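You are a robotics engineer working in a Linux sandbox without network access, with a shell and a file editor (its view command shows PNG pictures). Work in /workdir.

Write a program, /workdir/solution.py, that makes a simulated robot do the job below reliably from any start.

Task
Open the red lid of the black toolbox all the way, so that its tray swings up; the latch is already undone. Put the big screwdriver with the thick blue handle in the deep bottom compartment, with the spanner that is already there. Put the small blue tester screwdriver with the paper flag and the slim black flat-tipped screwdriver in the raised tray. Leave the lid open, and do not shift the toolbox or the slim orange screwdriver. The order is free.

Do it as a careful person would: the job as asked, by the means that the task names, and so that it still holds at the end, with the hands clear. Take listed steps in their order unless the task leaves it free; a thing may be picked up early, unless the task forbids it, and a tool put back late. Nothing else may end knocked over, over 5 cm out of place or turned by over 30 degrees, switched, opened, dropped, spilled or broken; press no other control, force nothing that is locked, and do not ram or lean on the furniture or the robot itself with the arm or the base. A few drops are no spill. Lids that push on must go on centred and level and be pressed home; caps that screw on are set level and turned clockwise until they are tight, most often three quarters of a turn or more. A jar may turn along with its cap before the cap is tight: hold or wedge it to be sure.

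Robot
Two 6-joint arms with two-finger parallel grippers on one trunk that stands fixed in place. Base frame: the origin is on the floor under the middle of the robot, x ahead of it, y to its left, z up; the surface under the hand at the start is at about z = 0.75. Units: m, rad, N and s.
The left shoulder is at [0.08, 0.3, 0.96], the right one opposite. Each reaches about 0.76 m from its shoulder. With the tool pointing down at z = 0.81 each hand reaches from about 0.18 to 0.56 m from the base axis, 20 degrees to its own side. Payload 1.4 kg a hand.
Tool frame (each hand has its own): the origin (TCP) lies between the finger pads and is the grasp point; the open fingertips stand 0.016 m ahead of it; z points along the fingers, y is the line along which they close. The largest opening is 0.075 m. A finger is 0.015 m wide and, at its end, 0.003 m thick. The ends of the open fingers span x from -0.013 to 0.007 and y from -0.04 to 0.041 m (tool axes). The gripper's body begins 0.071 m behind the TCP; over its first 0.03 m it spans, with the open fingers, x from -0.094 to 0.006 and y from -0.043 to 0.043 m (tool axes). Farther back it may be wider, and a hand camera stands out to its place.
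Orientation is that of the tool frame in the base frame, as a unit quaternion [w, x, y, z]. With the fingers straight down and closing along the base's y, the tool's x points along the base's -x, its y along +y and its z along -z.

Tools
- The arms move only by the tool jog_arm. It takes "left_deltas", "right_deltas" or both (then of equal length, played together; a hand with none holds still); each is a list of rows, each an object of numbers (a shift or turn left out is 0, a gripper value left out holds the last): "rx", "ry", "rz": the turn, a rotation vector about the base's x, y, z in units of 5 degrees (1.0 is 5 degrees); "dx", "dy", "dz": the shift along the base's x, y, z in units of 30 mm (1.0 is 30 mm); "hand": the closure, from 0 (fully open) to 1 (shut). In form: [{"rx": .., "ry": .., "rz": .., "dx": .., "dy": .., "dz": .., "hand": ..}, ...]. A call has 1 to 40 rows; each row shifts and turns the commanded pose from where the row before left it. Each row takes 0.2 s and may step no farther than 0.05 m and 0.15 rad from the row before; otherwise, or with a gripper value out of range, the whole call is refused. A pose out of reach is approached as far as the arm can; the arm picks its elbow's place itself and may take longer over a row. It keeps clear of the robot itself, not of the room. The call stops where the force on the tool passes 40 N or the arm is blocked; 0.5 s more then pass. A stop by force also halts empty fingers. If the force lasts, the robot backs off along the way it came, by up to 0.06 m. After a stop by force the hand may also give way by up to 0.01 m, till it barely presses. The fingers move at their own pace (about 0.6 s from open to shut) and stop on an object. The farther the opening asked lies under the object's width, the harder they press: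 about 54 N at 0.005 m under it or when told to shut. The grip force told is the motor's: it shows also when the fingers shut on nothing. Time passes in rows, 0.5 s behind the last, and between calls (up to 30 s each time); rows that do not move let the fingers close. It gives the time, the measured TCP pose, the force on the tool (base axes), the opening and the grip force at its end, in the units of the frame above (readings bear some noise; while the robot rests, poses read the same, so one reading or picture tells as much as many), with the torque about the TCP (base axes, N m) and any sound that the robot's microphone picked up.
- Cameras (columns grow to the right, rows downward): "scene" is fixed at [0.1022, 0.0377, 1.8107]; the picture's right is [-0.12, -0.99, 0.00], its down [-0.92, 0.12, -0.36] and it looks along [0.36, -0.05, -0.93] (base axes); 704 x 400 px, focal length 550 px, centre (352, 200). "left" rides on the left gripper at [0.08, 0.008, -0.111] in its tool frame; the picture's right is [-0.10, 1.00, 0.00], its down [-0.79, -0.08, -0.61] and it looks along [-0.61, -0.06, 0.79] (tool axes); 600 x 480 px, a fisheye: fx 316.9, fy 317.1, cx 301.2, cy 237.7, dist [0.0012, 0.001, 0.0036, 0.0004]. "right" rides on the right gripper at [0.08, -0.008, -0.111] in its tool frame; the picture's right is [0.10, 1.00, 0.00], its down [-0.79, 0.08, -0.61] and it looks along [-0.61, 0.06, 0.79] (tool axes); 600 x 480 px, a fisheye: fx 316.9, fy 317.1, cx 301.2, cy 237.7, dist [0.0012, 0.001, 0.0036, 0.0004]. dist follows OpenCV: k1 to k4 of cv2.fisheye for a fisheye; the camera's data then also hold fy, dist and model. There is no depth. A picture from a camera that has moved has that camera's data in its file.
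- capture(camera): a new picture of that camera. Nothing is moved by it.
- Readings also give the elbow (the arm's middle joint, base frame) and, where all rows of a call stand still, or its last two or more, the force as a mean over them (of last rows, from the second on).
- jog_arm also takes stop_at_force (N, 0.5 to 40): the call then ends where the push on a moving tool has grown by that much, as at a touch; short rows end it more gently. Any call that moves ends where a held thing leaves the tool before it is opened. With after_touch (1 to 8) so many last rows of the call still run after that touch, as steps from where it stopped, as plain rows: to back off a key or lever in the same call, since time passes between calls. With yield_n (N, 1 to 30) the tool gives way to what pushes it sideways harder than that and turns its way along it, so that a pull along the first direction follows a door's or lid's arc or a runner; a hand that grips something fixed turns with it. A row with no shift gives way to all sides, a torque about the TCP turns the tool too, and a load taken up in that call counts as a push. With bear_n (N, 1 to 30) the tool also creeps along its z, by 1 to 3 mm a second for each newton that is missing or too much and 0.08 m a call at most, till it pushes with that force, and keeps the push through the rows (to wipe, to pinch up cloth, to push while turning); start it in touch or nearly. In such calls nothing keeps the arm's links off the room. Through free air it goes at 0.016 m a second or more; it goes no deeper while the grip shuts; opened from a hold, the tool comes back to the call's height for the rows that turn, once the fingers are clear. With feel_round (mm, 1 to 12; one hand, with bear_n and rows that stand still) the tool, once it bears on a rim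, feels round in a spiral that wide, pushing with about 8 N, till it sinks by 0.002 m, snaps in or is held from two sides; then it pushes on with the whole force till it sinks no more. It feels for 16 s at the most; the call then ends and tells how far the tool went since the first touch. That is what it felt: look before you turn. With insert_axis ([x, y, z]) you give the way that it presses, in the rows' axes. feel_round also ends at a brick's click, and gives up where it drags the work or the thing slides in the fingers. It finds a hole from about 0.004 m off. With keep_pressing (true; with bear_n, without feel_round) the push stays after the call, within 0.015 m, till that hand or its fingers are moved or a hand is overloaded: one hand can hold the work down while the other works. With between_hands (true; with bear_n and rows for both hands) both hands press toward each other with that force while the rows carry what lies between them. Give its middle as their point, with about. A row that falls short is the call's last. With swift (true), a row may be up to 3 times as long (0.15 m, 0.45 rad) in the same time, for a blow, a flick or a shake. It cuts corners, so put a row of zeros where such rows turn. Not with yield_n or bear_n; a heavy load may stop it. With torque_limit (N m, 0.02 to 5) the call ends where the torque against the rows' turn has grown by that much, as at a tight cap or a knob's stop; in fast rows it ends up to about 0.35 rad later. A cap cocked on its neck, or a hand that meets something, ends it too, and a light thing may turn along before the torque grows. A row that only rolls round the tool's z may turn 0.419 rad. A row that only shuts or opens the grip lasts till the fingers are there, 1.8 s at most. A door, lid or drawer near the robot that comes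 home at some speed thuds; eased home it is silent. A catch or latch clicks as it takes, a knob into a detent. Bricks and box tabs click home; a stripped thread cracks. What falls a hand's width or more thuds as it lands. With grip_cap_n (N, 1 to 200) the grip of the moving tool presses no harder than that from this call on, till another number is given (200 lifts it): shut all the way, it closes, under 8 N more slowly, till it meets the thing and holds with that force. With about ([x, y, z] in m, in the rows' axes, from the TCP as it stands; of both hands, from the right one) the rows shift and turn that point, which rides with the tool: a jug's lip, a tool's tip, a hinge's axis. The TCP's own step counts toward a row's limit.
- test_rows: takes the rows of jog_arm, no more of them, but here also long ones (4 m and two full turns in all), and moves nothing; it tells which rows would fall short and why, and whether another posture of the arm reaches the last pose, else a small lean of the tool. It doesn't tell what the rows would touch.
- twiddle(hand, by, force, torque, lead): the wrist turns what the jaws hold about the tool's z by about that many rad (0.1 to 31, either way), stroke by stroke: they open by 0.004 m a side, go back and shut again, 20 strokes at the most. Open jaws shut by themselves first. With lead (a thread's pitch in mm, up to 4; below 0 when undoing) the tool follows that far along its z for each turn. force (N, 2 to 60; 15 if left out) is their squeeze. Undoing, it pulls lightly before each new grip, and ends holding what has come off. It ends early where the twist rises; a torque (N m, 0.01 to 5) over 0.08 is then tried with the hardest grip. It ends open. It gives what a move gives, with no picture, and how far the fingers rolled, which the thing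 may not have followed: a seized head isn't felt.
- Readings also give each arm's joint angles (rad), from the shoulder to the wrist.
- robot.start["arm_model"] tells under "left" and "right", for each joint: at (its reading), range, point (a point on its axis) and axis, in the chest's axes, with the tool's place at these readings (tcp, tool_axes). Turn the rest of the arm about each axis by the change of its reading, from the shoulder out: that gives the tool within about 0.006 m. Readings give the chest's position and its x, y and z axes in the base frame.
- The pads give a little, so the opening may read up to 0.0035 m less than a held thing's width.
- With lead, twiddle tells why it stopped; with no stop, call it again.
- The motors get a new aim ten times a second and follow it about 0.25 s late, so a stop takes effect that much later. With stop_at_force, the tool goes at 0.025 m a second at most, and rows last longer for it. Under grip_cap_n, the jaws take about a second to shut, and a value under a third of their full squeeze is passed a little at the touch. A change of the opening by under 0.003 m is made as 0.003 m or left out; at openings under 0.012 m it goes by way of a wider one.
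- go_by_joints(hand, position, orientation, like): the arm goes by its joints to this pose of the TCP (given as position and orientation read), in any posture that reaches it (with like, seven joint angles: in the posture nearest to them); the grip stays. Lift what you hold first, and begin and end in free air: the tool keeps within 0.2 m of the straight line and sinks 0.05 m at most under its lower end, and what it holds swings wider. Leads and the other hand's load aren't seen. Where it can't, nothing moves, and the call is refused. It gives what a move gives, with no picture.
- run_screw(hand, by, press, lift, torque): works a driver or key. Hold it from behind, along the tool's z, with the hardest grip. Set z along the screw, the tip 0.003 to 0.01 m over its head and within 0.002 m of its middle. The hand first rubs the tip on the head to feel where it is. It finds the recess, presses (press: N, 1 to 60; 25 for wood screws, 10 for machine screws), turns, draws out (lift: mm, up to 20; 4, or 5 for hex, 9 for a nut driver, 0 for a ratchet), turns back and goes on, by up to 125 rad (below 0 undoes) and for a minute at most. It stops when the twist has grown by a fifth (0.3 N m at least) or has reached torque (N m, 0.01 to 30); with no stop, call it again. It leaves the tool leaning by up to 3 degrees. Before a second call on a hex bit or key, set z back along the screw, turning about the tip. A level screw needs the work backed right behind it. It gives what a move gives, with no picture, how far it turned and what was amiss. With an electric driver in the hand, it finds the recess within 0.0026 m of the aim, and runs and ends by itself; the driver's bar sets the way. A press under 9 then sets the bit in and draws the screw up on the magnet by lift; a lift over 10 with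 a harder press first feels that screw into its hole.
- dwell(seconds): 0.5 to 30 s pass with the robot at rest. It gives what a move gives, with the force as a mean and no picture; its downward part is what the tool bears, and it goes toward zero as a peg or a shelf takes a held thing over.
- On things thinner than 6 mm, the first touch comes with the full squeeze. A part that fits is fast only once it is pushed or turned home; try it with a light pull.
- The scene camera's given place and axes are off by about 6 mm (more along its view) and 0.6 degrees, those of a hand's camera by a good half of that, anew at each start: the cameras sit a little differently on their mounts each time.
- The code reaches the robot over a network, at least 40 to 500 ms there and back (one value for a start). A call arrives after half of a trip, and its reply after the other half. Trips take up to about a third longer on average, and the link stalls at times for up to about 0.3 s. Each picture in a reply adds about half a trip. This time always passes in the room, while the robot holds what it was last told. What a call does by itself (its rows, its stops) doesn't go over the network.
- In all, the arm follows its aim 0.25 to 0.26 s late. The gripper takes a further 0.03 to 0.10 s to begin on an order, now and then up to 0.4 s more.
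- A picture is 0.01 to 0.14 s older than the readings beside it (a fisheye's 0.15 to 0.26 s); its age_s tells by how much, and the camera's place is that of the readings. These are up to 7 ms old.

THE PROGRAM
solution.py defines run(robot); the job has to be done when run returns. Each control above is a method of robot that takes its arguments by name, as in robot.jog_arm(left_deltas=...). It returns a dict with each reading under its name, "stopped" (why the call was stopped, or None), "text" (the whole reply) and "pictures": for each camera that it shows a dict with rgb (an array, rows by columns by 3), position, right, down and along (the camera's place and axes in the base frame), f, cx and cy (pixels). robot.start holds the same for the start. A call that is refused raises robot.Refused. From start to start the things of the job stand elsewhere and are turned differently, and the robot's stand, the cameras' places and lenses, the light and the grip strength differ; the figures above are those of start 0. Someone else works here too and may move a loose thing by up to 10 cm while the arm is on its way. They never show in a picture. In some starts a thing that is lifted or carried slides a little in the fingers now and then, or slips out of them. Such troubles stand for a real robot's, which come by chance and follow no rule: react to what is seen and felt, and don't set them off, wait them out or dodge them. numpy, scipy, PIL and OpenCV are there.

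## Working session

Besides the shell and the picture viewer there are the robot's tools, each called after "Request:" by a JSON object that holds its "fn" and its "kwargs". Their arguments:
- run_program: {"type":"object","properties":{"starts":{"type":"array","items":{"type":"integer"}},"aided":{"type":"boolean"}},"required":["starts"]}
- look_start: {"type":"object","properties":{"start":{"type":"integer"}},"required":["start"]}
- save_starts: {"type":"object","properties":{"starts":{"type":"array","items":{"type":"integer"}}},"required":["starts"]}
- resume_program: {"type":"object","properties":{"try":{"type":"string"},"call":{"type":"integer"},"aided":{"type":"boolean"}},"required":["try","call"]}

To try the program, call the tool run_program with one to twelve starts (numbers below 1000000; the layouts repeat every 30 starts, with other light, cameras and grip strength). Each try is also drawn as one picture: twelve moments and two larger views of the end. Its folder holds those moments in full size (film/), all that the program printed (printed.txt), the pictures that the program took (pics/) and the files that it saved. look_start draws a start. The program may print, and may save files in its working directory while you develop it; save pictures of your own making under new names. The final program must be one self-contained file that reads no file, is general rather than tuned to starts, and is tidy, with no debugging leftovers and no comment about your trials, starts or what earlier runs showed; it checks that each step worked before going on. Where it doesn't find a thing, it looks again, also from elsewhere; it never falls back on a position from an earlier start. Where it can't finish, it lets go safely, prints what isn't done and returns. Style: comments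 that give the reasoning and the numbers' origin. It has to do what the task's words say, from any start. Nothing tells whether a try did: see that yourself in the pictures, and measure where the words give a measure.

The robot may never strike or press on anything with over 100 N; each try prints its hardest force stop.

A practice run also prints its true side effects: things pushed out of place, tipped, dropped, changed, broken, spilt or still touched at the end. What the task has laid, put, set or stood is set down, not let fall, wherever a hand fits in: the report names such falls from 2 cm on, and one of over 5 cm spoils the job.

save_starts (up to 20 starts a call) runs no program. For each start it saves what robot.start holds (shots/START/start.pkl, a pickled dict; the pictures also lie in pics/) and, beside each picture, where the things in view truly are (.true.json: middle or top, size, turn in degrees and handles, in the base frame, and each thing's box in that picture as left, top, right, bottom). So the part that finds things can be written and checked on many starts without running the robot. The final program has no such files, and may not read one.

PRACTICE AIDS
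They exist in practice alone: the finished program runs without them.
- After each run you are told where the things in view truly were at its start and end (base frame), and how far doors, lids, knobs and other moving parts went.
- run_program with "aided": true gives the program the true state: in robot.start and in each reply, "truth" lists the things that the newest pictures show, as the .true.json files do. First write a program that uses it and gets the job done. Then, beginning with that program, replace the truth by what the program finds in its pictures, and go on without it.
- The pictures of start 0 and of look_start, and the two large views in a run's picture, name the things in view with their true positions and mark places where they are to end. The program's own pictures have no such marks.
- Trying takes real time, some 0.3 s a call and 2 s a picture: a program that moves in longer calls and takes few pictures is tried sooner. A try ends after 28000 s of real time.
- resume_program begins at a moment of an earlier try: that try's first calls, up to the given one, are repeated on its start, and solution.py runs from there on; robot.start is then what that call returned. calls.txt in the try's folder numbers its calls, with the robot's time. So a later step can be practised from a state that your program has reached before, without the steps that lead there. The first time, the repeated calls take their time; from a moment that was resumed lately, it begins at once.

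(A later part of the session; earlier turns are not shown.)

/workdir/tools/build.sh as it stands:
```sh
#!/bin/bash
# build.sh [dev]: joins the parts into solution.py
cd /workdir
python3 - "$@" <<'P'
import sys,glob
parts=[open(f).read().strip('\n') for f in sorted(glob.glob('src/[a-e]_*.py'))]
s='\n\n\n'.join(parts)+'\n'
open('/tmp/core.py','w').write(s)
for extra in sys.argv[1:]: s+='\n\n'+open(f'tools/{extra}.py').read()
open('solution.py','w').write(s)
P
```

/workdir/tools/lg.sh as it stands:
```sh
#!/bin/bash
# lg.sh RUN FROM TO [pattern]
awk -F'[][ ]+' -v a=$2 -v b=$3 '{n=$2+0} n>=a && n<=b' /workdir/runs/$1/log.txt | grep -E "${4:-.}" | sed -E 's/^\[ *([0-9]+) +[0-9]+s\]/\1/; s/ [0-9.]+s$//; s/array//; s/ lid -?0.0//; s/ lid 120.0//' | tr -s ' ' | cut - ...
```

View /workdir/pics/a.png

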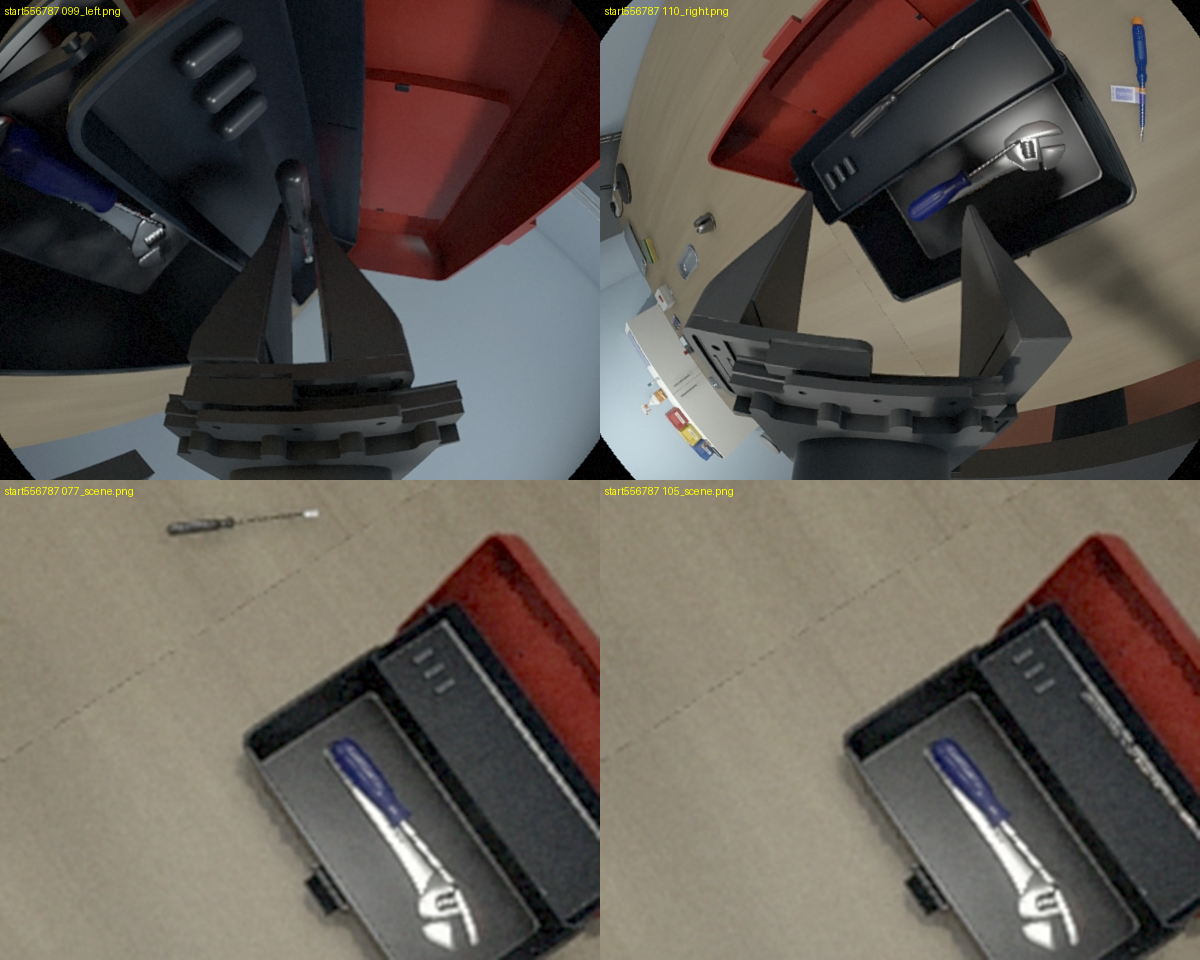

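View /workdir/pics/b.png

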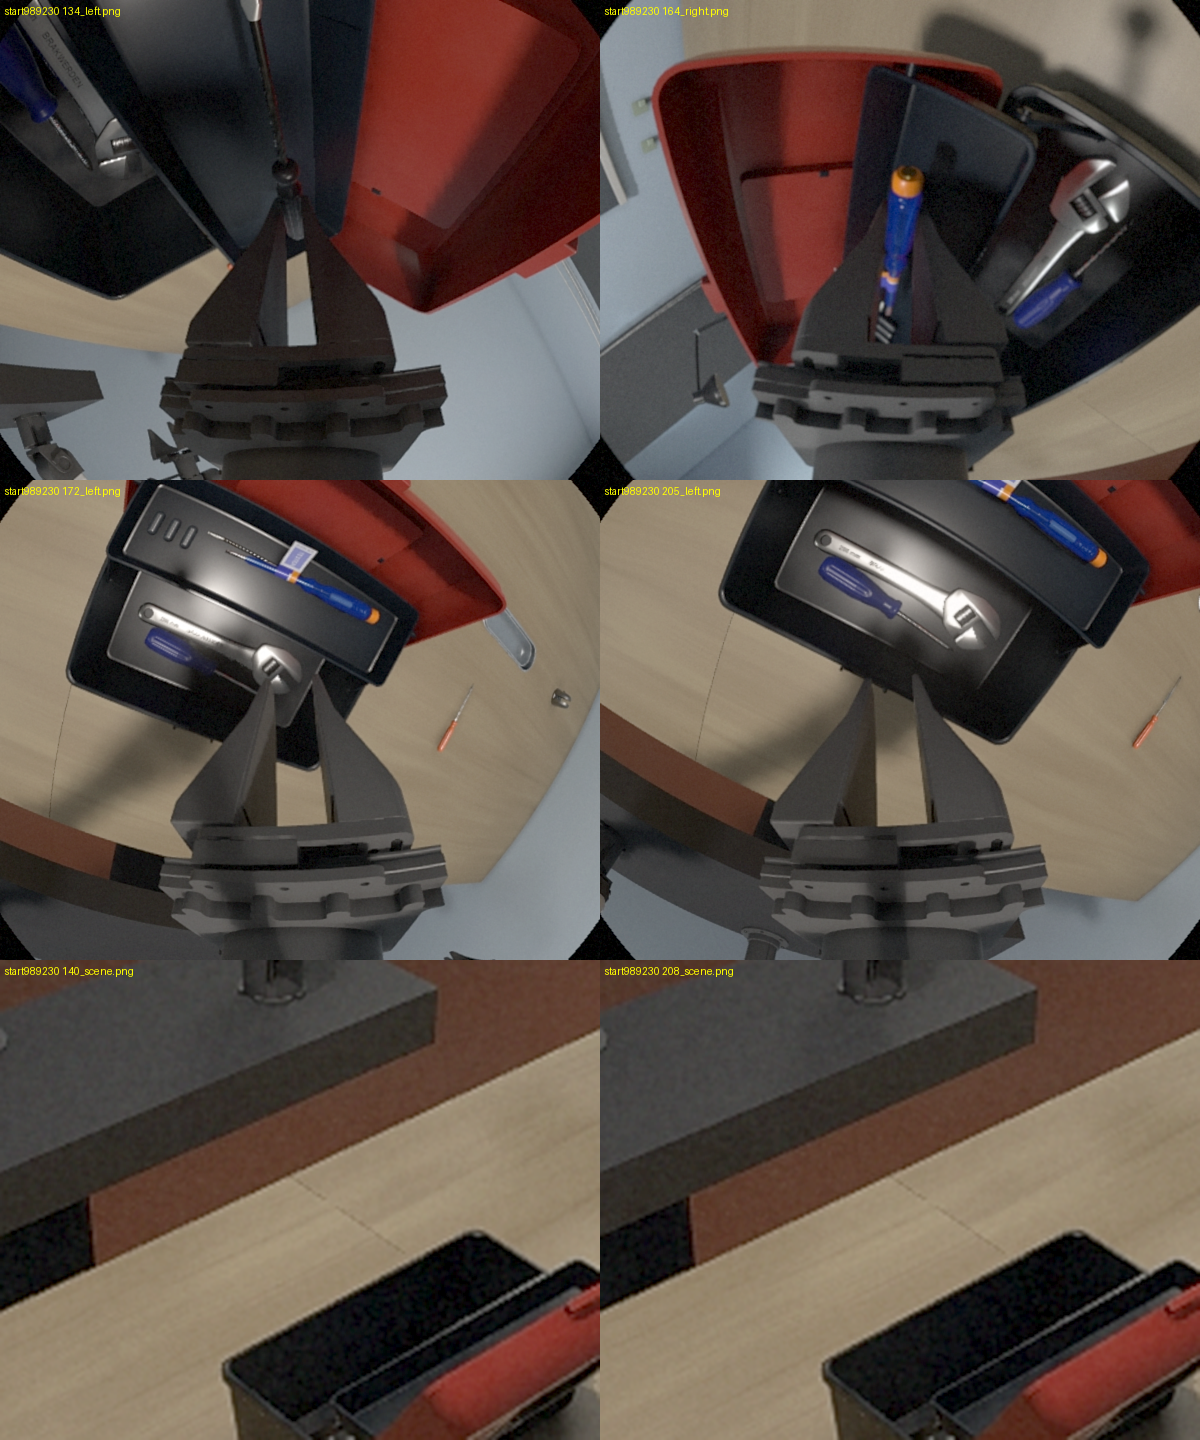

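```bash
cd /workdir && cp solution.py /tmp/clean_v5.py && cp -r src /tmp/src_v5 && tools/build.sh dev && cat tools/dev.py && cat tools/over.py
```

```text
# ---- development wrapper
import pickle, time, traceback
np.set_printoptions(precision=1, suppress=True, linewidth=200)
LOG = []
BAYNAME = {None: None, BOTTOM: 'bottom', TRAY: 'tray', TABLETOP: 'table'}
NAMES = ['big cross-head screwdriver', 'slim flat screwdriver', 'mains tester screwdriver', 'slim cross-head screwdriver']
class Spy:
    def __init__(s, robot):
        s.r, s.start, s.truth, s.n, s.t = robot, robot.start, {}, 0, 0
        s.pics = 0; s.Refused = robot.Refused; s.note(robot.start)
    def note(s, reply):
        s.fresh = {t['name']: t for t in reply.get('truth', [])}
        s.truth.update(s.fresh)
        s.t = reply.get('time_s', s.t)
        return reply
    def __getattr__(s, name):
        def call(**kw):
            s.n += 1
            reply = s.note(getattr(s.r, name)(**kw))
            s.pics += name == 'capture'
            if 'sound' in reply.get('text', '').lower() or 'heard' in reply.get('text', '').lower():
                say('    SOUND', s.n, [l for l in reply['text'].split('\n') if 'sound' in l.lower() or 'heard' in l.lower()])
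            return reply
        return call
TEXT = open('log.txt', 'w')
def say(*a, loud=False):
    print(f'[{SPY.n:3d} {SPY.t:5.0f}s]', *a, file=TEXT, flush=True)
    if loud: print(*a)
def wrap(owner, name, after, before=None):
    f = owner[name] if isinstance(owner, dict) else getattr(owner, name)
    def g(*a, **k):
        t0 = time.process_time()
        if before: before(*a, **k)
        r = f(*a, **k)
        after(r, time.process_time() - t0, *a, **k)
        return r
    owner.__setitem__(name, g) if isinstance(owner, dict) else setattr(owner, name, g)
def box_truth():
    T = SPY.truth
    if 'toolbox' not in T: return None
    yaw = (T['toolbox']['yaw'] + 90) * DEG
    return np.r_[np.array(T['toolbox']['centre'][:2]) + 0.003 * np.array([np.cos(yaw), np.sin(yaw)]), yaw]
def on_capture(view, dt, world, arm=None):
    WORLD[0] = world
    LOG.append(dict(n=SPY.n, pic=SPY.n + SPY.pics, lens=view.lens, arm=arm and arm.name, reading=view.reading, x=world.x.copy(), cov=world.covariance.copy(), is_open=world.is_open,
                    mount=arm and arm.mount, opening=arm and arm.opening(), truth=dict(SPY.truth), fresh=list(SPY.fresh), reply={k: v for k, v in world.reply.items() if k not in ('pictures', 'arm_model')},
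                    tool=arm and arm.tool and world.tools.index(arm.tool), hold=arm and arm.hold,
                    tools=[(t.middle, t.heading, BAYNAME[t.bay]) for t in world.tools]))
def on_fit(r, dt, world, view, guess, is_open):
    x = r[0]; b = box_truth()
    msg = f'fit {view.arm.name if view.arm else "scene"} open={is_open} good {r[2]} share {r[3]:.2f}'
    if b is not None: msg += f' box err {(x[:3] - b) / [MM, MM, DEG]} lid {SPY.truth.get("toolbox lid", {}).get("now")}'
    else: msg += f' box {x[:3] / [MM, MM, DEG]}'
    if view.arm:
        rel = lambda x: (forward(view.arm.side, view.reading + view.arm.error(x))[0] - np.r_[x[:2], TABLE]) @ turn(2, x[2])
        msg += f' tcp {rel(x) / MM} moved {(rel(x) - rel(guess)) / MM} err {view.arm.error(x) / MM}'
    LOG[-1].setdefault('fits', []).append((x, r[2], r[3], is_open))
    say(msg, f'{dt:.1f}s')
def on_spot(r, dt, view, tool, bay, *a, **k):
    T = SPY.truth.get(NAMES[[t.name for t in screwdrivers()].index(tool.name)])
    e = '' if T is None or r[1] is None else f'err {(r[1] - T["centre"]) / MM} {(r[2] / DEG - T["yaw"] + 180) % 360 - 180:.1f}'
    say(f'  spot {view.arm.name if view.arm else "scene"} {tool.name[4:14]} {BAYNAME[bay]} {r[0]:.2f}', None if r[1] is None else (r[1] / MM, round(r[2] / DEG)), e, f'{dt:.1f}s')
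MOVES = []
def before_send(arm, rows, **k): MOVES.append(dict(n=SPY.n + 1, arm=arm.name, rows=rows, aim=arm.aim, before=arm.reading(), held=arm.tool is not None))
def on_send(r, dt, arm, rows, **k): MOVES[-1].update(after=arm.reading(), joints=arm.read('joint angles'), force=arm.read('force'), t=SPY.t, width=arm.opening())
def on_follow(r, dt, arm, postures, free=True):
    MOVES[-1].update(target=np.asarray(postures[-1]) - arm.error(), free=free)
    p, R = arm.pose(); P, Q, _ = forward(arm.side, np.asarray(postures[-1]))
    if VERBOSE: say(f'    {arm.name} rows {len(postures)} to {arm.world.to_box(P) / MM} off {(p - P) / MM} {rotvec(R @ Q.T) / DEG} F {arm.read("force")} w {arm.opening() / MM:.1f}')
def on_carry(r, dt, world, tool, *a):
    say(f'PLAN {tool.name}: {r.arm.name} cost {r.cost:.1f} flips {r.grasp_flip}{r.lay_flip} grasp {r.grasp / [DEG, DEG, MM]} {BAYNAME[r.bay]} {r.lay / [MM, MM, MM, DEG, DEG, DEG]} {dt:.1f}s')
def before_sight(w, view, tool): B4[:] = w.to_box(view.arm.pose()[0]), w.to_box(tool.middle)
def on_sight(r, dt, w, view, tool):
    T = SPY.truth.get(NAMES[w.tools.index(tool)]); b = box_truth(); e = ''
    if T and b is not None: e = ((w.to_box(tool.middle) - (T['centre'] - np.r_[b[:2], TABLE]) @ turn(2, b[2])) @ turn(2, tool.heading)) / MM
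    say(f'  sight {r} tcp moved', (w.to_box(view.arm.pose()[0]) - B4[0]) / MM, 'tool moved', (w.to_box(tool.middle) - B4[1]) / MM, 'err', e)
B4 = []
wrap(World, 'sight', on_sight, before_sight)
wrap(globals(), 'touch_down', lambda r, dt, arm, p, R, down: say('  touch', (arm.pose()[0] - p) / MM))
def held(arm):
    T = SPY.fresh.get(NAMES[arm.world.tools.index(arm.tool)]); b = box_truth()
    if T and b is not None:
        p, R = arm.pose(); w = arm.world; c = w.from_box((T['centre'] - np.r_[b[:2], TABLE]) @ turn(2, b[2])); ax = R @ arm.hold[1]
        say('  held off', ((c - p) @ R - arm.hold[0]) / MM, f"tilt {T['tilt']} model {abs(np.arcsin(ax[2])) / DEG:.0f} yaw {(np.arctan2(ax[1], ax[0]) / DEG - T['yaw'] + 180) % 360 - 180:.0f} w {arm.opening() / MM:.1f}")
wrap(World, 'look', lambda r, dt, w, arm, *a: arm.tool and held(arm))
VERBOSE = True
WORLD = [None]
G = globals()
wrap(World, 'capture', on_capture); wrap(World, 'fit_box', on_fit); wrap(G, 'spot', on_spot); wrap(Arm, 'follow', on_follow)
wrap(G, 'plan_carry', on_carry); wrap(Arm, 'send', on_send, before_send)
wrap(G, 'plan_hook', lambda r, dt, w: say('HOOK', r[0].name, r[1] / DEG, f'{dt:.1f}s'))
wrap(G, 'plan_route', lambda r, dt, *a, **k: say(f'  route rows {len(r[0])} room {r[1].min() / MM:.0f} {dt:.1f}s'))
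wrap(G, 'view_posture', lambda r, dt, *a, **k: say(f'  view cost {r[0]:.1f} {dt:.1f}s'))
wrap(G, 'find_mount', lambda r, dt, v, side: say(f'mount {side} support {r[0]} {(r[1][0] - given_mount(side)[0]) / MM}'))
wrap(Arm, 'set_opening', lambda r, dt, arm, o: say(f'  opening {o / MM:.1f} -> {arm.opening() / MM:.1f} force {arm.read("gripper_force")}'))
_init = Setback.__init__
def _told(self, *a): say('SETBACK', *a); Exception.__init__(self, *a)
Setback.__init__ = _told
_run = run
import builtins
SAID = []
def print(*a, **k):
    if 'file' in k: return builtins.print(*a, **k)
    if a not in SAID: builtins.print(SPY.n, *a, **k)
    SAID.append(a)
def run(robot):
    global SPY
    SPY = Spy(robot)
    try:
        _run(SPY)
    except Exception:
        print(traceback.format_exc())
    say('END cpu', round(time.process_time()), loud=True)
    for e in LOG:
        e['lens'] = {k: v for k, v in e['lens'].items() if k != 'rgb'}
    pickle.dump(dict(looks=LOG, moves=MOVES), open('log.pkl', 'wb'))
"""over.py RUN [n ...]: pictures of a run with the model drawn in"""
import sys,glob,pickle
exec(open('/tmp/core.py').read())
from PIL import Image, ImageDraw
np.set_printoptions(precision=1,suppress=True,linewidth=200)
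NAMES = ['big cross-head screwdriver', 'slim flat screwdriver', 'mains tester screwdriver', 'slim cross-head screwdriver']
class Robot: pass
_W=[None]
def load(run):
    d=sorted(glob.glob(f'runs/{run}') or glob.glob(f'runs/{run}*'))[0]; L=pickle.load(open(d+'/log.pkl','rb'))
    L=L['looks'] if isinstance(L,dict) else L
    files=sorted((f for f in glob.glob(d+'/pics/*.png') if '/000_' not in f),key=lambda f:int(f.split('/')[-1].split('_')[0]))
    for e,f in zip(L,files[len(files)-len(L):]): e['file']=f; assert (e['arm'] or 'scene') in f
    return d,L
def restore(d,e,after=True):
    """world and view as they were at that picture"""
    r=Robot(); r.start=e['reply']
    if _W[0] is None: _W[0]=World(r)
    w=_W[0]; w.robot=r; w.reply=e['reply']; w.x=e['x'].copy(); w.covariance=e['cov'].copy(); w.is_open=e['is_open']
    name=e['arm'] or 'scene'; arm=None
    for a in w.arms: a.tool=None
    if e['arm']:
        arm=w.arms[e['arm']=='right']; arm.mount=e['mount']
        if e['tool'] is not None: arm.tool=w.tools[e['tool']]; arm.hold=e['hold']
    for t,(m,h,s) in zip(w.tools,e['tools']): t.middle,t.heading,t.bay=m,h,{'bottom':BOTTOM,'tray':TRAY,'table':TABLETOP}.get(s)
    if after and e.get('fits'):
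        f=max(e['fits'],key=lambda f:f[1])
        if f[2]>0.4 and f[1]>=80: w.x=f[0].copy(); w.is_open=f[3]
    lens=dict(e['lens']); lens['rgb']=np.array(Image.open(e['file']).convert('RGB'))
    r.capture=lambda camera: {'pictures':{camera:lens}}
    return w,w.capture(arm)
def picture(v,g=0.6,k=1):
    im=(255*(v.lens['rgb']/255.)**g).astype(np.uint8)
    return cv2.resize(im,None,fx=k,fy=k,interpolation=cv2.INTER_CUBIC) if k!=1 else im.copy()
def dot(im,uv,c,k=1,r=1):
    for u in np.reshape(uv,(-1,2)):
        if np.all(abs(u)<5000): cv2.circle(im,tuple(np.round((u+.5)*k*16-8).astype(int).tolist()),r*16,c,-1,cv2.LINE_AA,4)
def draw(w,v,k=1):
    im=picture(v,k=k)
    for c in cv2.findContours(v.free,cv2.RETR_LIST,cv2.CHAIN_APPROX_SIMPLE)[0]: cv2.polylines(im,[c*k],True,(90,90,160),1)
    if w.is_open is not None:
        w.place(v,w.x,True)
        seek=v.seek
        def spy(px,n,reach,red):
            h,ok=seek(px,n,reach,red)
            good=ok&(abs(((h-px)*n).sum(-1))<1.5) if len(px) else ok
            dot(im,px[good],(0,255,0),k); dot(im,px[~ok],(255,0,255),k); dot(im,px[ok&~good],(255,255,0),k)
            return h,ok
        v.seek=spy; box_edges(v,w.solids[w.is_open],0.0008); v.seek=seek
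        w.place(v,w.x)
    for t in w.tools:
        if v.arm and v.arm.tool is t:
            p,R=v.arm.pose(); dot(im,v.project(p+t.balls(*v.arm.hold)[:,:3]@R.T),(0,255,255),k)
        elif t.bay: dot(im,v.project(t.balls(t.middle,t.axis())[:,:3]),(255,128,0),k)
    return im
def sheet(ims,out='pics/a.png',cols=3):
    H=max(i.shape[0] for i in ims); W=max(i.shape[1] for i in ims); cols=min(cols,len(ims))
    S=np.zeros((H*((len(ims)+cols-1)//cols),W*cols,3),np.uint8)
    for j,i in enumerate(ims): S[j//cols*H:j//cols*H+i.shape[0],j%cols*W:j%cols*W+i.shape[1]]=i
    Image.fromarray(S).save(out)
if __name__=='__main__':
    d,L=load(sys.argv[1]); ns=list(map(int,sys.argv[2:])); ims=[]
    if not ns: print([(e['n'],e['arm']) for e in L])
    for e in L:
        if e['n'] in ns:
            im=draw(*restore(d,e)); cv2.putText(im,str(e['n']),(5,15),0,0.5,(255,255,0)); ims.append(im)
    if ims: sheet(ims)
```

Request:
{"fn": "run_program", "kwargs": {"starts": [989230,556787]}}

```text
start 989230: the program ran to its end; ended at 389 s after 153 calls; force stops 0; side effects: none; picture: runs/031_start989230/film.png
truly, at the start (base frame, m): toolbox lid middle [0.539, 0.044, 0.871], turned to -0.0 degrees (shut 0.0, open 120.0); big cross-head screwdriver middle [0.477, 0.302, 0.76], turned -43.0 degrees; mains tester screwdriver middle [0.584, -0.22, 0.756], turned -42.0 degrees; slim flat screwdriver middle [0.613, 0.21, 0.755], turned 175.0 degrees; tester flag label middle [0.585, -0.247, 0.754], turned to 4.0 degrees (shut 0.0, open 170.0); slim cross-head screwdriver middle [0.608, -0.356, 0.755], turned 0.0 degrees; toolbox latch middle [0.462, 0.044, 0.81], turned to 160.0 degrees (shut 0.0, open 160.0); toolbox handle middle [0.568, 0.044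, 0.88], turned to -0.0 degrees (shut 0.0, open 90.0); toolbox middle [0.536, 0.044, 0.797], turned -90.0 degrees
truly, at the end (base frame, m): toolbox lid middle [0.674, 0.044, 0.897], turned to 120.0 degrees (shut 0.0, open 120.0); big cross-head screwdriver middle [0.512, 0.056, 0.763], turned -95.0 degrees; toolbox bottom top [0.528, 0.044, 0.754], turned -90.0 degrees; mains tester screwdriver middle [0.623, 0.02, 0.868], turned 104.0 degrees; toolbox tray inside top [0.621, 0.019, 0.862], turned -90.0 degrees; slim flat screwdriver middle [0.634, 0.045, 0.867], turned 102.0 degrees
truly, parts that move: toolbox lid turns from 0 (shut) to 120 (open) degrees: -0 at the start, -0 to 120 on the way, 120 at the end; tester flag label turns from 0 (shut) to 170 (open) degrees: 4 at the start, 4 to 4.1 on the way, 4.1 at the end; toolbox latch turns from 0 (shut) to 160 (open) degrees: 160 at the start, 160 to 160 on the way, 160 at the end; toolbox handle turns from 0 (shut) to 90 (open) degrees: -0 at the start, -0 to -0 on the way, 0 at the end; toolbox tray turns from 0 (shut) to 120 (open) degrees: 120 at the start, 120 to 120 on the way, 120 at the end; right tray link turns from 0 (shut) to 120 (open) degrees: 120 at the start, 120 to 120 on the way, 120 at the end; left tray link turns from 0 (shut) to 120 (open) degrees: 120 at the start, 120 to 120 on the way, 120 at the end
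67 Setback: the slim black screwdriver is not where it was seen.
94 Setback: no way was found to carry the slim black screwdriver.
153 Done: the lid is open and the screwdrivers are in their places.
153 END cpu 49

start 556787: the program ran to its end; ended at 213 s after 113 calls; force stops 0; side effects: none; picture: runs/031_start556787/film.png
truly, at the start (base frame, m): toolbox lid middle [0.579, -0.05, 0.871], turned to -0.0 degrees (shut 0.0, open 120.0); big cross-head screwdriver middle [0.543, 0.34, 0.76], turned -5.0 degrees; mains tester screwdriver middle [0.592, -0.266, 0.756], turned 150.0 degrees; toolbox tray inside top [0.586, -0.075, 0.834], turned -90.0 degrees; slim flat screwdriver middle [0.635, 0.264, 0.755], turned -26.0 degrees; tester flag label middle [0.586, -0.24, 0.754], turned to 4.0 degrees (shut 0.0, open 170.0); toolbox latch middle [0.502, -0.05, 0.81], turned to 160.0 degrees (shut 0.0, open 160.0); slim cross-head screwdriver middle [0.648, -0.45, 0.755], turned 0.0 degrees; toolbox middle [0.576, -0.05, 0.797], turned -90.0 degrees; toolbox handle middle [0.608, -0.05, 0.88], turned to -0.0 degrees (shut 0.0, open 90.0); right cable port cover middle [0.8, -0.399, 0.738], turned -90.0 degrees
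truly, at the end (base frame, m): toolbox lid middle [0.714, -0.05, 0.897], turned to 120.0 degrees (shut 0.0, open 120.0); big cross-head screwdriver middle [0.575, -0.051, 0.773], turned -94.0 degrees; toolbox bottom top [0.568, -0.05, 0.754], turned -90.0 degrees; mains tester screwdriver middle [0.675, -0.071, 0.868], turned -86.0 degrees; toolbox tray inside top [0.661, -0.075, 0.862], turned -90.0 degrees; slim flat screwdriver middle [0.687, -0.056, 0.867], turned -91.0 degrees
truly, parts that move: toolbox lid turns from 0 (shut) to 120 (open) degrees: -0 at the start, -0 to 120 on the way, 120 at the end; tester flag label turns from 0 (shut) to 170 (open) degrees: 4 at the start, -40.3 to 4 on the way, -40.1 at the end; toolbox latch turns from 0 (shut) to 160 (open) degrees: 160 at the start, 160 to 160 on the way, 160 at the end; toolbox handle turns from 0 (shut) to 90 (open) degrees: -0 at the start, -0 to -0 on the way, 0 at the end; toolbox tray turns from 0 (shut) to 120 (open) degrees: 120 at the start, 120 to 120 on the way, 120 at the end; left tray link turns from 0 (shut) to 120 (open) degrees: 120 at the start, 120 to 120 on the way, 120 at the end; right tray link turns from 0 (shut) to 120 (open) degrees: 120 at the start, 120 to 120 on the way, 120 at the end
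113 Done: the lid is open and the screwdrivers are in their places.
113 END cpu 30
```

```bash
cd /workdir && W=170 tools/lg.sh 031_start989230 40 160 'spot|SETB|PLAN|sight|fit'; echo; tools/lg.sh 031_start556787 60 120 'spot|SETB|PLAN|sight'
```

```text
51 fit left open=True good 0 share 0.00 box [534.9 44.9 0.4] tcp [-115.4 300.2 51.7] moved [0. 0. 0.] err [ 9.8 18.6 20.4 22.8 12.4 -29. ]
53 fit left open=True good 76 share 0.92 box [534.2 46. 0.6] tcp [-15.8 33.9 88.9] moved [-0.5 -3. 4.2] err [ 5.5 11.9 18.3 30.3 14.1 -24.3]
55 fit left open=True good 82 share 0.41 box [532.6 47.5 0.6] tcp [-15.6 54.4 52.5] moved [-0.7 0.5 1.9] err [ 9.1 9.2 17. 45.6 9.8 -22.8]
60 fit scene open=False good 39 share 0.25 box [537.7 31.4 -0.4]
60 fit scene open=True good 107 share 0.66 box [534.5 45.4 0.7]
60 spot scene big blue s table 0.47 (([ 571.4, -206.2, 762.5]), 318) 
60 spot scene slim black table 0.66 (([661. , 206.3, 755.2]), 352) 
60 spot scene blue teste table 0.72 (([ 576.9, -211.8, 757. ]), 319) 
60 spot scene orange scr table 0.62 (([ 595. , -347.8, 755.2]), 0) 
60 spot scene big blue s table 0.35 (([ 570.8, -220.4, 762.5]), 136) 
60 spot scene slim black table 0.66 (([661. , 206.3, 755.2]), 352) 
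60 spot scene orange scr table 0.62 (([ 595. , -347.8, 755.2]), 0) 
60 spot scene big blue s table 0.35 (([ 570.8, -220.4, 762.5]), 136) 
60 spot scene orange scr table 0.62 (([ 595. , -347.8, 755.2]), 0) 
60 spot scene big blue s table 0.35 (([ 570.8, -220.4, 762.5]), 136) 
60 spot scene big blue s bottom 0.44 (([464.9, 120.4, 766.5]), 278) 
60 spot scene big blue s tray 0.35 (([537.2, 152.3, 874.5]), 214) 
62 fit left open=True good 135 share 0.97 box [534.3 45.4 0.5] tcp [-19.4 40.9 190.8] moved [-2.7 2. 5. ] err [ 12.4 8.3 15.2 48.2 5.9 -27.4]
62 spot left big blue s bottom 0.90 (([506.2, 59.6, 766.5]), 266) 
64 fit scene open=False good 41 share 0.26 box [537.5 31.8 -0.3]
64 fit scene open=True good 107 share 0.66 box [533.9 45.9 0.6]
64 spot scene slim black table 0.65 (([661.1, 206.6, 755.2]), 351) 
64 spot scene blue teste table 0.72 (([ 576.2, -211.4, 757. ]), 319) 
64 spot scene orange scr table 0.61 (([ 601.1, -347.8, 755.2]), 0) 
64 spot scene slim black table 0.65 (([661.1, 206.6, 755.2]), 351) 
64 spot scene orange scr table 0.61 (([ 601.1, -347.8, 755.2]), 0) 
64 spot scene orange scr table 0.61 (([ 601.1, -347.8, 755.2]), 0) 
64 PLAN the slim black screwdriver: left cost 8.0 flips 01 grasp [ 27.6 -19.7 -4. ] tray [ 75.9 -11.9 9. -1.6 2.7 22.1]
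67 fit left open=True good 96 share 0.51 box [530. 49.4 0.9] tcp [ 82.3 176.2 49.5] moved [ 1.2 -7.4 1.6] err [ 8.4 9.9 15.6 55.5 4.5 -4.2]
67 spot left slim black table 0.67 (([604.3, 221. , 755.2]), 175) 
67 sight False tcp moved [0. 0. 0.] tool moved [0. 0. 0.] err 
67 SETBACK the slim black screwdriver is not where it was seen
69 fit scene open=False good 37 share 0.23 box [538.1 31.9 -0.1]
69 fit scene open=True good 100 share 0.61 box [533.4 46.3 0.4]
69 spot scene slim black table 0.65 (([660.7, 206.6, 755.2]), 351) 
69 spot scene blue teste table 0.73 (([ 575.9, -211. , 757. ]), 319) 
69 spot scene orange scr table 0.62 (([ 594.3, -347.1, 755.2]), 0) 
69 spot scene slim black table 0.65 (([660.7, 206.6, 755.2]), 351) 
69 spot scene orange scr table 0.62 (([ 594.3, -347.1, 755.2]), 0) 
69 spot scene orange scr table 0.62 (([ 594.3, -347.1, 755.2]), 0) 
71 fit left open=True good 131 share 0.92 box [531.3 48.5 0.8] tcp [ 82. 182.4 196.2] moved [ 0.6 -6.5 0. ] err [ 8.3 11.6 18.5 49.6 -1.9 -21.6]
71 spot left slim black table 0.67 (([607.4, 213.8, 755.2]), 175) 
71 PLAN the slim black screwdriver: left cost 9.7 flips 10 grasp [ 26.5 -23.3 0.6] tray [ 92.3 -9.5 9.3 1.6 3.8 -27. ]
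74 fit left open=True good 93 share 0.50 box [529.2 49.9 1. ] tcp [ 85.5 183. 50.6] moved [ 0.4 -2.6 2.2] err [ 9.9 6.9 14.9 63.9 6.1 -8.6]
74 spot left slim black table 0.60 (([604.3, 220.7, 755.2]), 177) 
74 sight True tcp moved [ 0.8 -2.7 2.5] tool moved [0.7 2.4 0. ] err 
85 fit left open=True good 91 share 0.50 box [529.2 50.5 1.1] tcp [ 85.5 181.3 45.9] moved [-1.8 -2.9 -1. ] err [ 6.5 7. 19.5 65.1 9.2 -8.4]
87 fit left open=True good 169 share 0.88 box [526.4 51.8 1.2] tcp [ 81.9 -30.6 192.8] moved [ 2.3 1.8 -0.2] err [ 18.6 9.6 8.1 78. -3.6 -16.6]
89 fit left open=True good 157 share 0.90 box [525.7 52.3 1.3] tcp [ 83.9 -30.4 152.7] moved [ 0.6 -0.3 0.7] err [ 19.3 10.3 5.2 80.1 -6.1 -17. ]
94 fit scene open=False good 43 share 0.27 box [530. 36.7 0.3]
94 fit scene open=True good 102 share 0.63 box [526.4 51.1 1.2]
94 spot scene slim black table 0.64 (([771.5, 586.7, 755.2]), 100) 
94 spot scene blue teste table 0.73 (([ 571.6, -206.3, 757. ]), 319) 
94 spot scene orange scr table 0.62 (([ 592. , -342.4, 755.2]), 0) 
94 spot scene slim black table 0.64 (([771.5, 586.7, 755.2]), 100) 
94 spot scene orange scr table 0.62 (([ 592. , -342.4, 755.2]), 0) 
94 spot scene orange scr table 0.62 (([ 592. , -342.4, 755.2]), 0) 
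94 spot scene slim black tray 0.37 (([565.4, 173.2, 867.2]), 84) 
94 spot scene slim black bottom 0.55 (([446.9, 114.9, 759.2]), 282) 
94 SETBACK no way was found to carry the slim black screwdriver
95 fit scene open=False good 42 share 0.26 box [530.1 36.8 0.3]
95 fit scene open=True good 99 share 0.61 box [526.3 51.2 1.3]
95 spot scene slim black table 0.64 (([771.4, 587.1, 755.2]), 100) 
95 spot scene blue teste table 0.73 (([ 571.6, -206.4, 757. ]), 319) 
95 spot scene orange scr table 0.62 (([ 597.6, -342.8, 755.2]), 0) 
95 spot scene slim black table 0.64 (([771.4, 587.1, 755.2]), 100) 
95 spot scene orange scr table 0.62 (([ 597.6, -342.8, 755.2]), 0) 
95 spot scene orange scr table 0.62 (([ 597.6, -342.8, 755.2]), 0) 
95 PLAN the blue tester: right cost 5.6 flips 00 grasp [10.6 4.8 -2.1] tray [ 90.1 -31.3 11. 5.1 4.5 -36.9]
98 fit right open=True good 61 share 0.56 box [526.4 50.6 1.5] tcp [ 2.2 -231.7 55.5] moved [-1.7 1.7 -0.9] err [21.8 6.6 8.1 -4.7 -7.5 42.3]
98 spot right blue teste table 0.85 (([ 581.7, -210.2, 757. ]), 320) 
98 sight True tcp moved [-4.3 0.7 -3.1] tool moved [ 1.4 -1. 0. ] err 
112 fit right open=True good 57 share 0.58 box [526.7 50.3 1.8] tcp [ 4.6 -235.2 52.3] moved [-0.6 0.9 1.1] err [21.2 6.4 9.8 -3. -7.1 40.9]
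114 fit right open=True good 125 share 0.61 box [527.5 51.9 1.6] tcp [ 81.7 -67.8 174.8] moved [-4.7 -2.7 0.3] err [ 22.7 0.4 10.4 15.9 -10.5 45.1]
116 fit right open=True good 133 share 0.63 box [527.8 52.3 1.6] tcp [ 79.7 -69.7 154.8] moved [-0.2 -0.2 -0.8] err [22.6 2.3 10.5 12.6 -9.7 46.4]
121 fit scene open=False good 40 share 0.25 box [531.7 38. 0.2]
121 fit scene open=True good 93 share 0.57 box [526.9 52.5 1.2]
121 spot scene slim black table 0.65 (([771.6, 589.3, 755.2]), 100) 
121 spot scene blue teste table 0.00 None 
121 spot scene orange scr table 0.62 (([ 593.1, -341.2, 755.2]), 0) 
121 spot scene blue teste table 0.00 None 
121 spot scene orange scr table 0.62 (([ 593.1, -341.2, 755.2]), 0) 
121 spot scene blue teste table 0.00 None 
121 spot scene blue teste tray 0.40 (([548.9, 10.7, 869. ]), 114) 
121 spot scene blue teste bottom 0.43 (([447. , 107.9, 761. ]), 86) 
123 fit left open=True good 164 share 0.82 box [527.3 51.8 1.6] tcp [ 23.7 -10.6 249.3] moved [-1.3 0.7 0.8] err [ 20.2 9.9 6.5 80. -3.2 -21.6]
123 spot left blue teste tray 0.96 (([612.6, 26.2, 869. ]), 106) 
125 fit scene open=False good 42 share 0.26 box [531.4 37.6 0.5]
125 fit scene open=True good 103 share 0.64 box [527.3 52.1 1.4]
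125 spot scene slim black table 0.64 (([782.2, 540.8, 755.2]), 283) 
125 spot scene orange scr table 0.62 (([ 593.5, -341.4, 755.2]), 0) 
125 spot scene orange scr table 0.62 (([ 593.5, -341.4, 755.2]), 0) 
127 fit left open=True good 0 share 0.00 box [527.3 52.1 1.4] tcp [162. 458.4 147.4] moved [0. 0. 0.] err [ 20.5 12. 6.1 76.8 -3.5 -20.2]
127 spot left slim black table 0.40 (([823.6, 558.4, 755.2]), 93) 
129 fit left open=True good 166 share 0.79 box [527.5 51.6 1.6] tcp [ 22.1 7.3 248.6] moved [-0.4 0.5 -0.1] err [ 20.6 11.6 7. 77.2 -4. -21.2]
129 spot left slim black tray 0.55 (([574.1, 108.9, 867.2]), 91) 
129 spot left slim black bottom 0.56 (([534. , -10.1, 759.2]), 87) 
131 fit left open=True good 0 share 0.00 box [527.5 51.6 1.6] tcp [ -8.1 237.8 155.6] moved [0. 0. 0.] err [ 20.5 11.8 6.6 76.8 -3.8 -20.7]
131 spot left slim black table 0.36 (([514.4, 190. , 755.2]), 171) 
134 fit right open=True good 0 share 0.00 box [527.5 51.6 1.6] tcp [ 4.6 -304.8 149.5] moved [0. 0. 0.] err [ 21.6 4.9 6.9 3.4 -10.7 46.1]
134 spot right slim black table 0.48 (([649.2, -89.6, 755.2]), 0) 
137 fit left open=True good 68 share 1.00 box [527.1 51.8 1.6] tcp [-152.8 -5.8 155.6] moved [ 4.4 -1.7 2.4] err [ 21.6 9.3 -3.6 69.8 -0.4 -21.4]
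137 spot left slim black table 0.35 (([488. , 205.4, 755.2]), 53) 
139 fit left open=True good 84 share 0.76 box [527.4 52.1 1.9] tcp [122.5 224.4 153.3] moved [ 0. -3. 2.7] err [ 17.7 5.9 4.4 75.3 -4.3 -38.7]
139 spot left slim black table 0.46 (([556.5, 194.2, 755.2]), 1) 
142 fit right open=True good 64 share 0.74 box [526.9 50.9 1.6] tcp [ 94.3 -208.3 169.4] moved [-0.7 2.3 0.3] err [ 24.6 2.9 8.6 5.6 -10.4 45.6]
142 spot right slim black table 0.38 (([626.3, -57.7, 755.2]), 314) 
145 fit left open=True good 36 share 0.59 box [526.9 52.5 1.6] tcp [-92. 393.9 155.2] moved [-0.7 -1.8 1.1] err [ 20.7 8.2 5.7 80.1 -10.2 -24.5]
145 spot left slim black table 0.20 (([575.8, 463.6, 755.2]), 280) 
148 fit right open=True good 16 share 0.62 box [526.9 51.6 1.6] tcp [ -97.4 -389.8 151.5] moved [1.5 0.2 0.6] err [ 22.8 3.7 5.7 1.8 -12.3 46.5]
148 spot right slim black table 0.35 (([ 346.3, -436.4, 755.2]), 132) 
151 fit left open=True good 119 share 0.79 box [526.8 51.9 1.7] tcp [-40.2 -3.6 201.1] moved [2. 0.6 0.2] err [ 21.4 12.8 4.6 72.8 4.3 -24.6]
151 spot left slim black tray 0.95 (([570. , 51.5, 867.2]), 270) 
153 fit scene open=False good 37 share 0.23 box [531.6 37.7 0.6]
153 fit scene open=True good 91 share 0.56 box [526.6 52.3 1.2]
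153 spot scene orange scr table 0.62 (([ 599. , -341.9, 755.2]), 0) 

62 spot scene big blue s table 0.48 (([ 606.5, -269.4, 762.5]), 149) 
62 spot scene slim black table 0.62 (([645.8, 265.5, 755.2]), 334) 
62 spot scene blue teste table 0.68 (([ 599.2, -265.3, 757. ]), 149) 
62 spot scene orange scr table 0.55 (([ 651.2, -449.1, 755.2]), 1) 
62 spot scene big blue s table 0.36 (([ 569.1, -218.5, 762.5]), 146) 
62 spot scene slim black table 0.62 (([645.8, 265.5, 755.2]), 334) 
62 spot scene orange scr table 0.55 (([ 651.2, -449.1, 755.2]), 1) 
62 spot scene big blue s table 0.36 (([ 569.1, -218.5, 762.5]), 146) 
62 spot scene orange scr table 0.55 (([ 651.2, -449.1, 755.2]), 1) 
62 spot scene big blue s table 0.36 (([ 569.1, -218.5, 762.5]), 146) 
62 spot scene big blue s bottom 0.74 (([582.3, -27.6, 766.5]), 257) 
62 PLAN the slim black screwdriver: left cost 7.8 flips 01 grasp [30.7 -2.2 -3. ] tray [92.6 -4.8 12.3 -2.8 3.3 47.7]
65 spot left slim black table 0.71 (([640.8, 269.3, 755.2]), 333) 
65 sight True tcp moved [ 1.1 -1.1 2. ] tool moved [-0.5 0.7 0. ] err 
86 spot scene slim black table 0.49 (([215.5, 193.2, 755.2]), 90) 
86 spot scene blue teste table 0.69 (([ 600.5, -264.8, 757. ]), 149) 
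86 spot scene orange scr table 0.56 (([ 653. , -448.4, 755.2]), 1) 
86 spot scene slim black table 0.52 (([215.1, 115.1, 755.2]), 90) 
86 spot scene orange scr table 0.56 (([ 653. , -448.4, 755.2]), 1) 
86 spot scene slim black table 0.52 (([215. , 124.2, 755.2]), 90) 
86 spot scene slim black tray 0.72 (([694.4, -93.5, 867.2]), 95) 
86 PLAN the blue tester: right cost 6.7 flips 11 grasp [23.7 7. -2.3] tray [ 87.5 -21.3 10.6 -1.7 5.6 38.1]
91 spot right blue teste table 0.89 (([ 595.5, -279.5, 757. ]), 149) 
91 sight True tcp moved [ 1.1 5.5 -1.3] tool moved [-0.4 -2.8 0. ] err 
113 spot scene blue teste table 0.35 (([ 825.5, -520.8, 757. ]), 345) 
113 spot scene orange scr table 0.56 (([ 636.5, -461.5, 755.2]), 0) 
113 spot scene blue teste table 0.35 (([ 825.5, -520.8, 757. ]), 345) 
113 spot scene blue teste tray 0.93 (([674.6, -83.3, 869. ]), 273) 
```

```bash
cd /workdir && for d in runs/02[0-8]_* runs/031_*; do [ -f $d/log.txt ] && echo "$(basename $d) S:$(grep 'spot scene slim black tray' $d/log.txt | head -1 | sed -E 's/.*tray ([0-9.]+).*/\1/') H:$(grep -E 'spot (left|right) slim black tray' $d/log.txt | sed -E 's/.*tray ([0-9.]+).*/\1/' | tr '\n' ' ')"; done | sed 's/_start/ /' | paste - - - | column -t -s$'\t'
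```

```text
bash: column: command not found
```

```bash
cd /workdir && for d in runs/02[0-8]_* runs/031_*; do [ -f $d/log.txt ] && echo "$(basename $d) S:$(grep 'spot scene slim black tray' $d/log.txt | head -1 | sed -E 's/.*tray ([0-9.]+).*/\1/') H:$(grep -E 'spot (left|right) slim black tray' $d/log.txt | sed -E 's/.*tray ([0-9.]+).*/\1/' | tr '\n' ' ')"; done | sed 's/_start/ /' | paste - - - - 
```

```text
021 3 S: H:	021 31 S: H:	021 32 S: H:	021 37 S: H:
021 4 S: H:	021 48 S: H:	021 5 S: H:	021 8 S: H:
022 3 S:0.96 H:	022 31 S:0.93 H:	022 37 S:0.42 H:	022 4 S:0.94 H:
022 48 S:0.82 H:	022 5 S:0.95 H:	023 10 S: H:	023 11 S:0.95 H:
023 13 S: H:	023 14 S:0.90 H:	023 8 S:1.00 H:	023 9 S:0.95 H:
024 15 S:1.00 H:	024 23 S:0.42 H:	024 38 S:0.94 H:	024 40 S:0.99 H:
024 43 S:0.91 H:	024 49 S:0.35 H:	025 12 S:0.99 H:	025 16 S:0.97 H:
025 17 S:0.94 H:	025 20 S:0.90 H:	025 21 S:0.97 H:	025 45 S:0.98 H:
026 22 S:0.72 H:	026 26 S:0.99 H:	026 27 S:0.98 H:	026 28 S:0.76 H:
026 29 S:0.98 H:	026 30 S:0.99 H:	027 60 S:0.35 H:0.43 0.42 0.43 0.45 0.43 	027 62 S:0.35 H:
027 66 S:0.35 H:	027 71 S:0.60 H:	027 74 S:0.88 H:	027 81 S:0.99 H:
028 268853 S:0.35 H:	028 376951 S:0.99 H:	028 684704 S:0.91 H:	028 724985 S:0.85 H:
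028 776839 S:0.00 H:	028 778820 S:0.95 H:	028 834820 S:0.89 H:	028 883388 S:0.97 H:
031 556787 S:0.72 H:	031 989230 S:0.37 H:0.55 0.95 		
```

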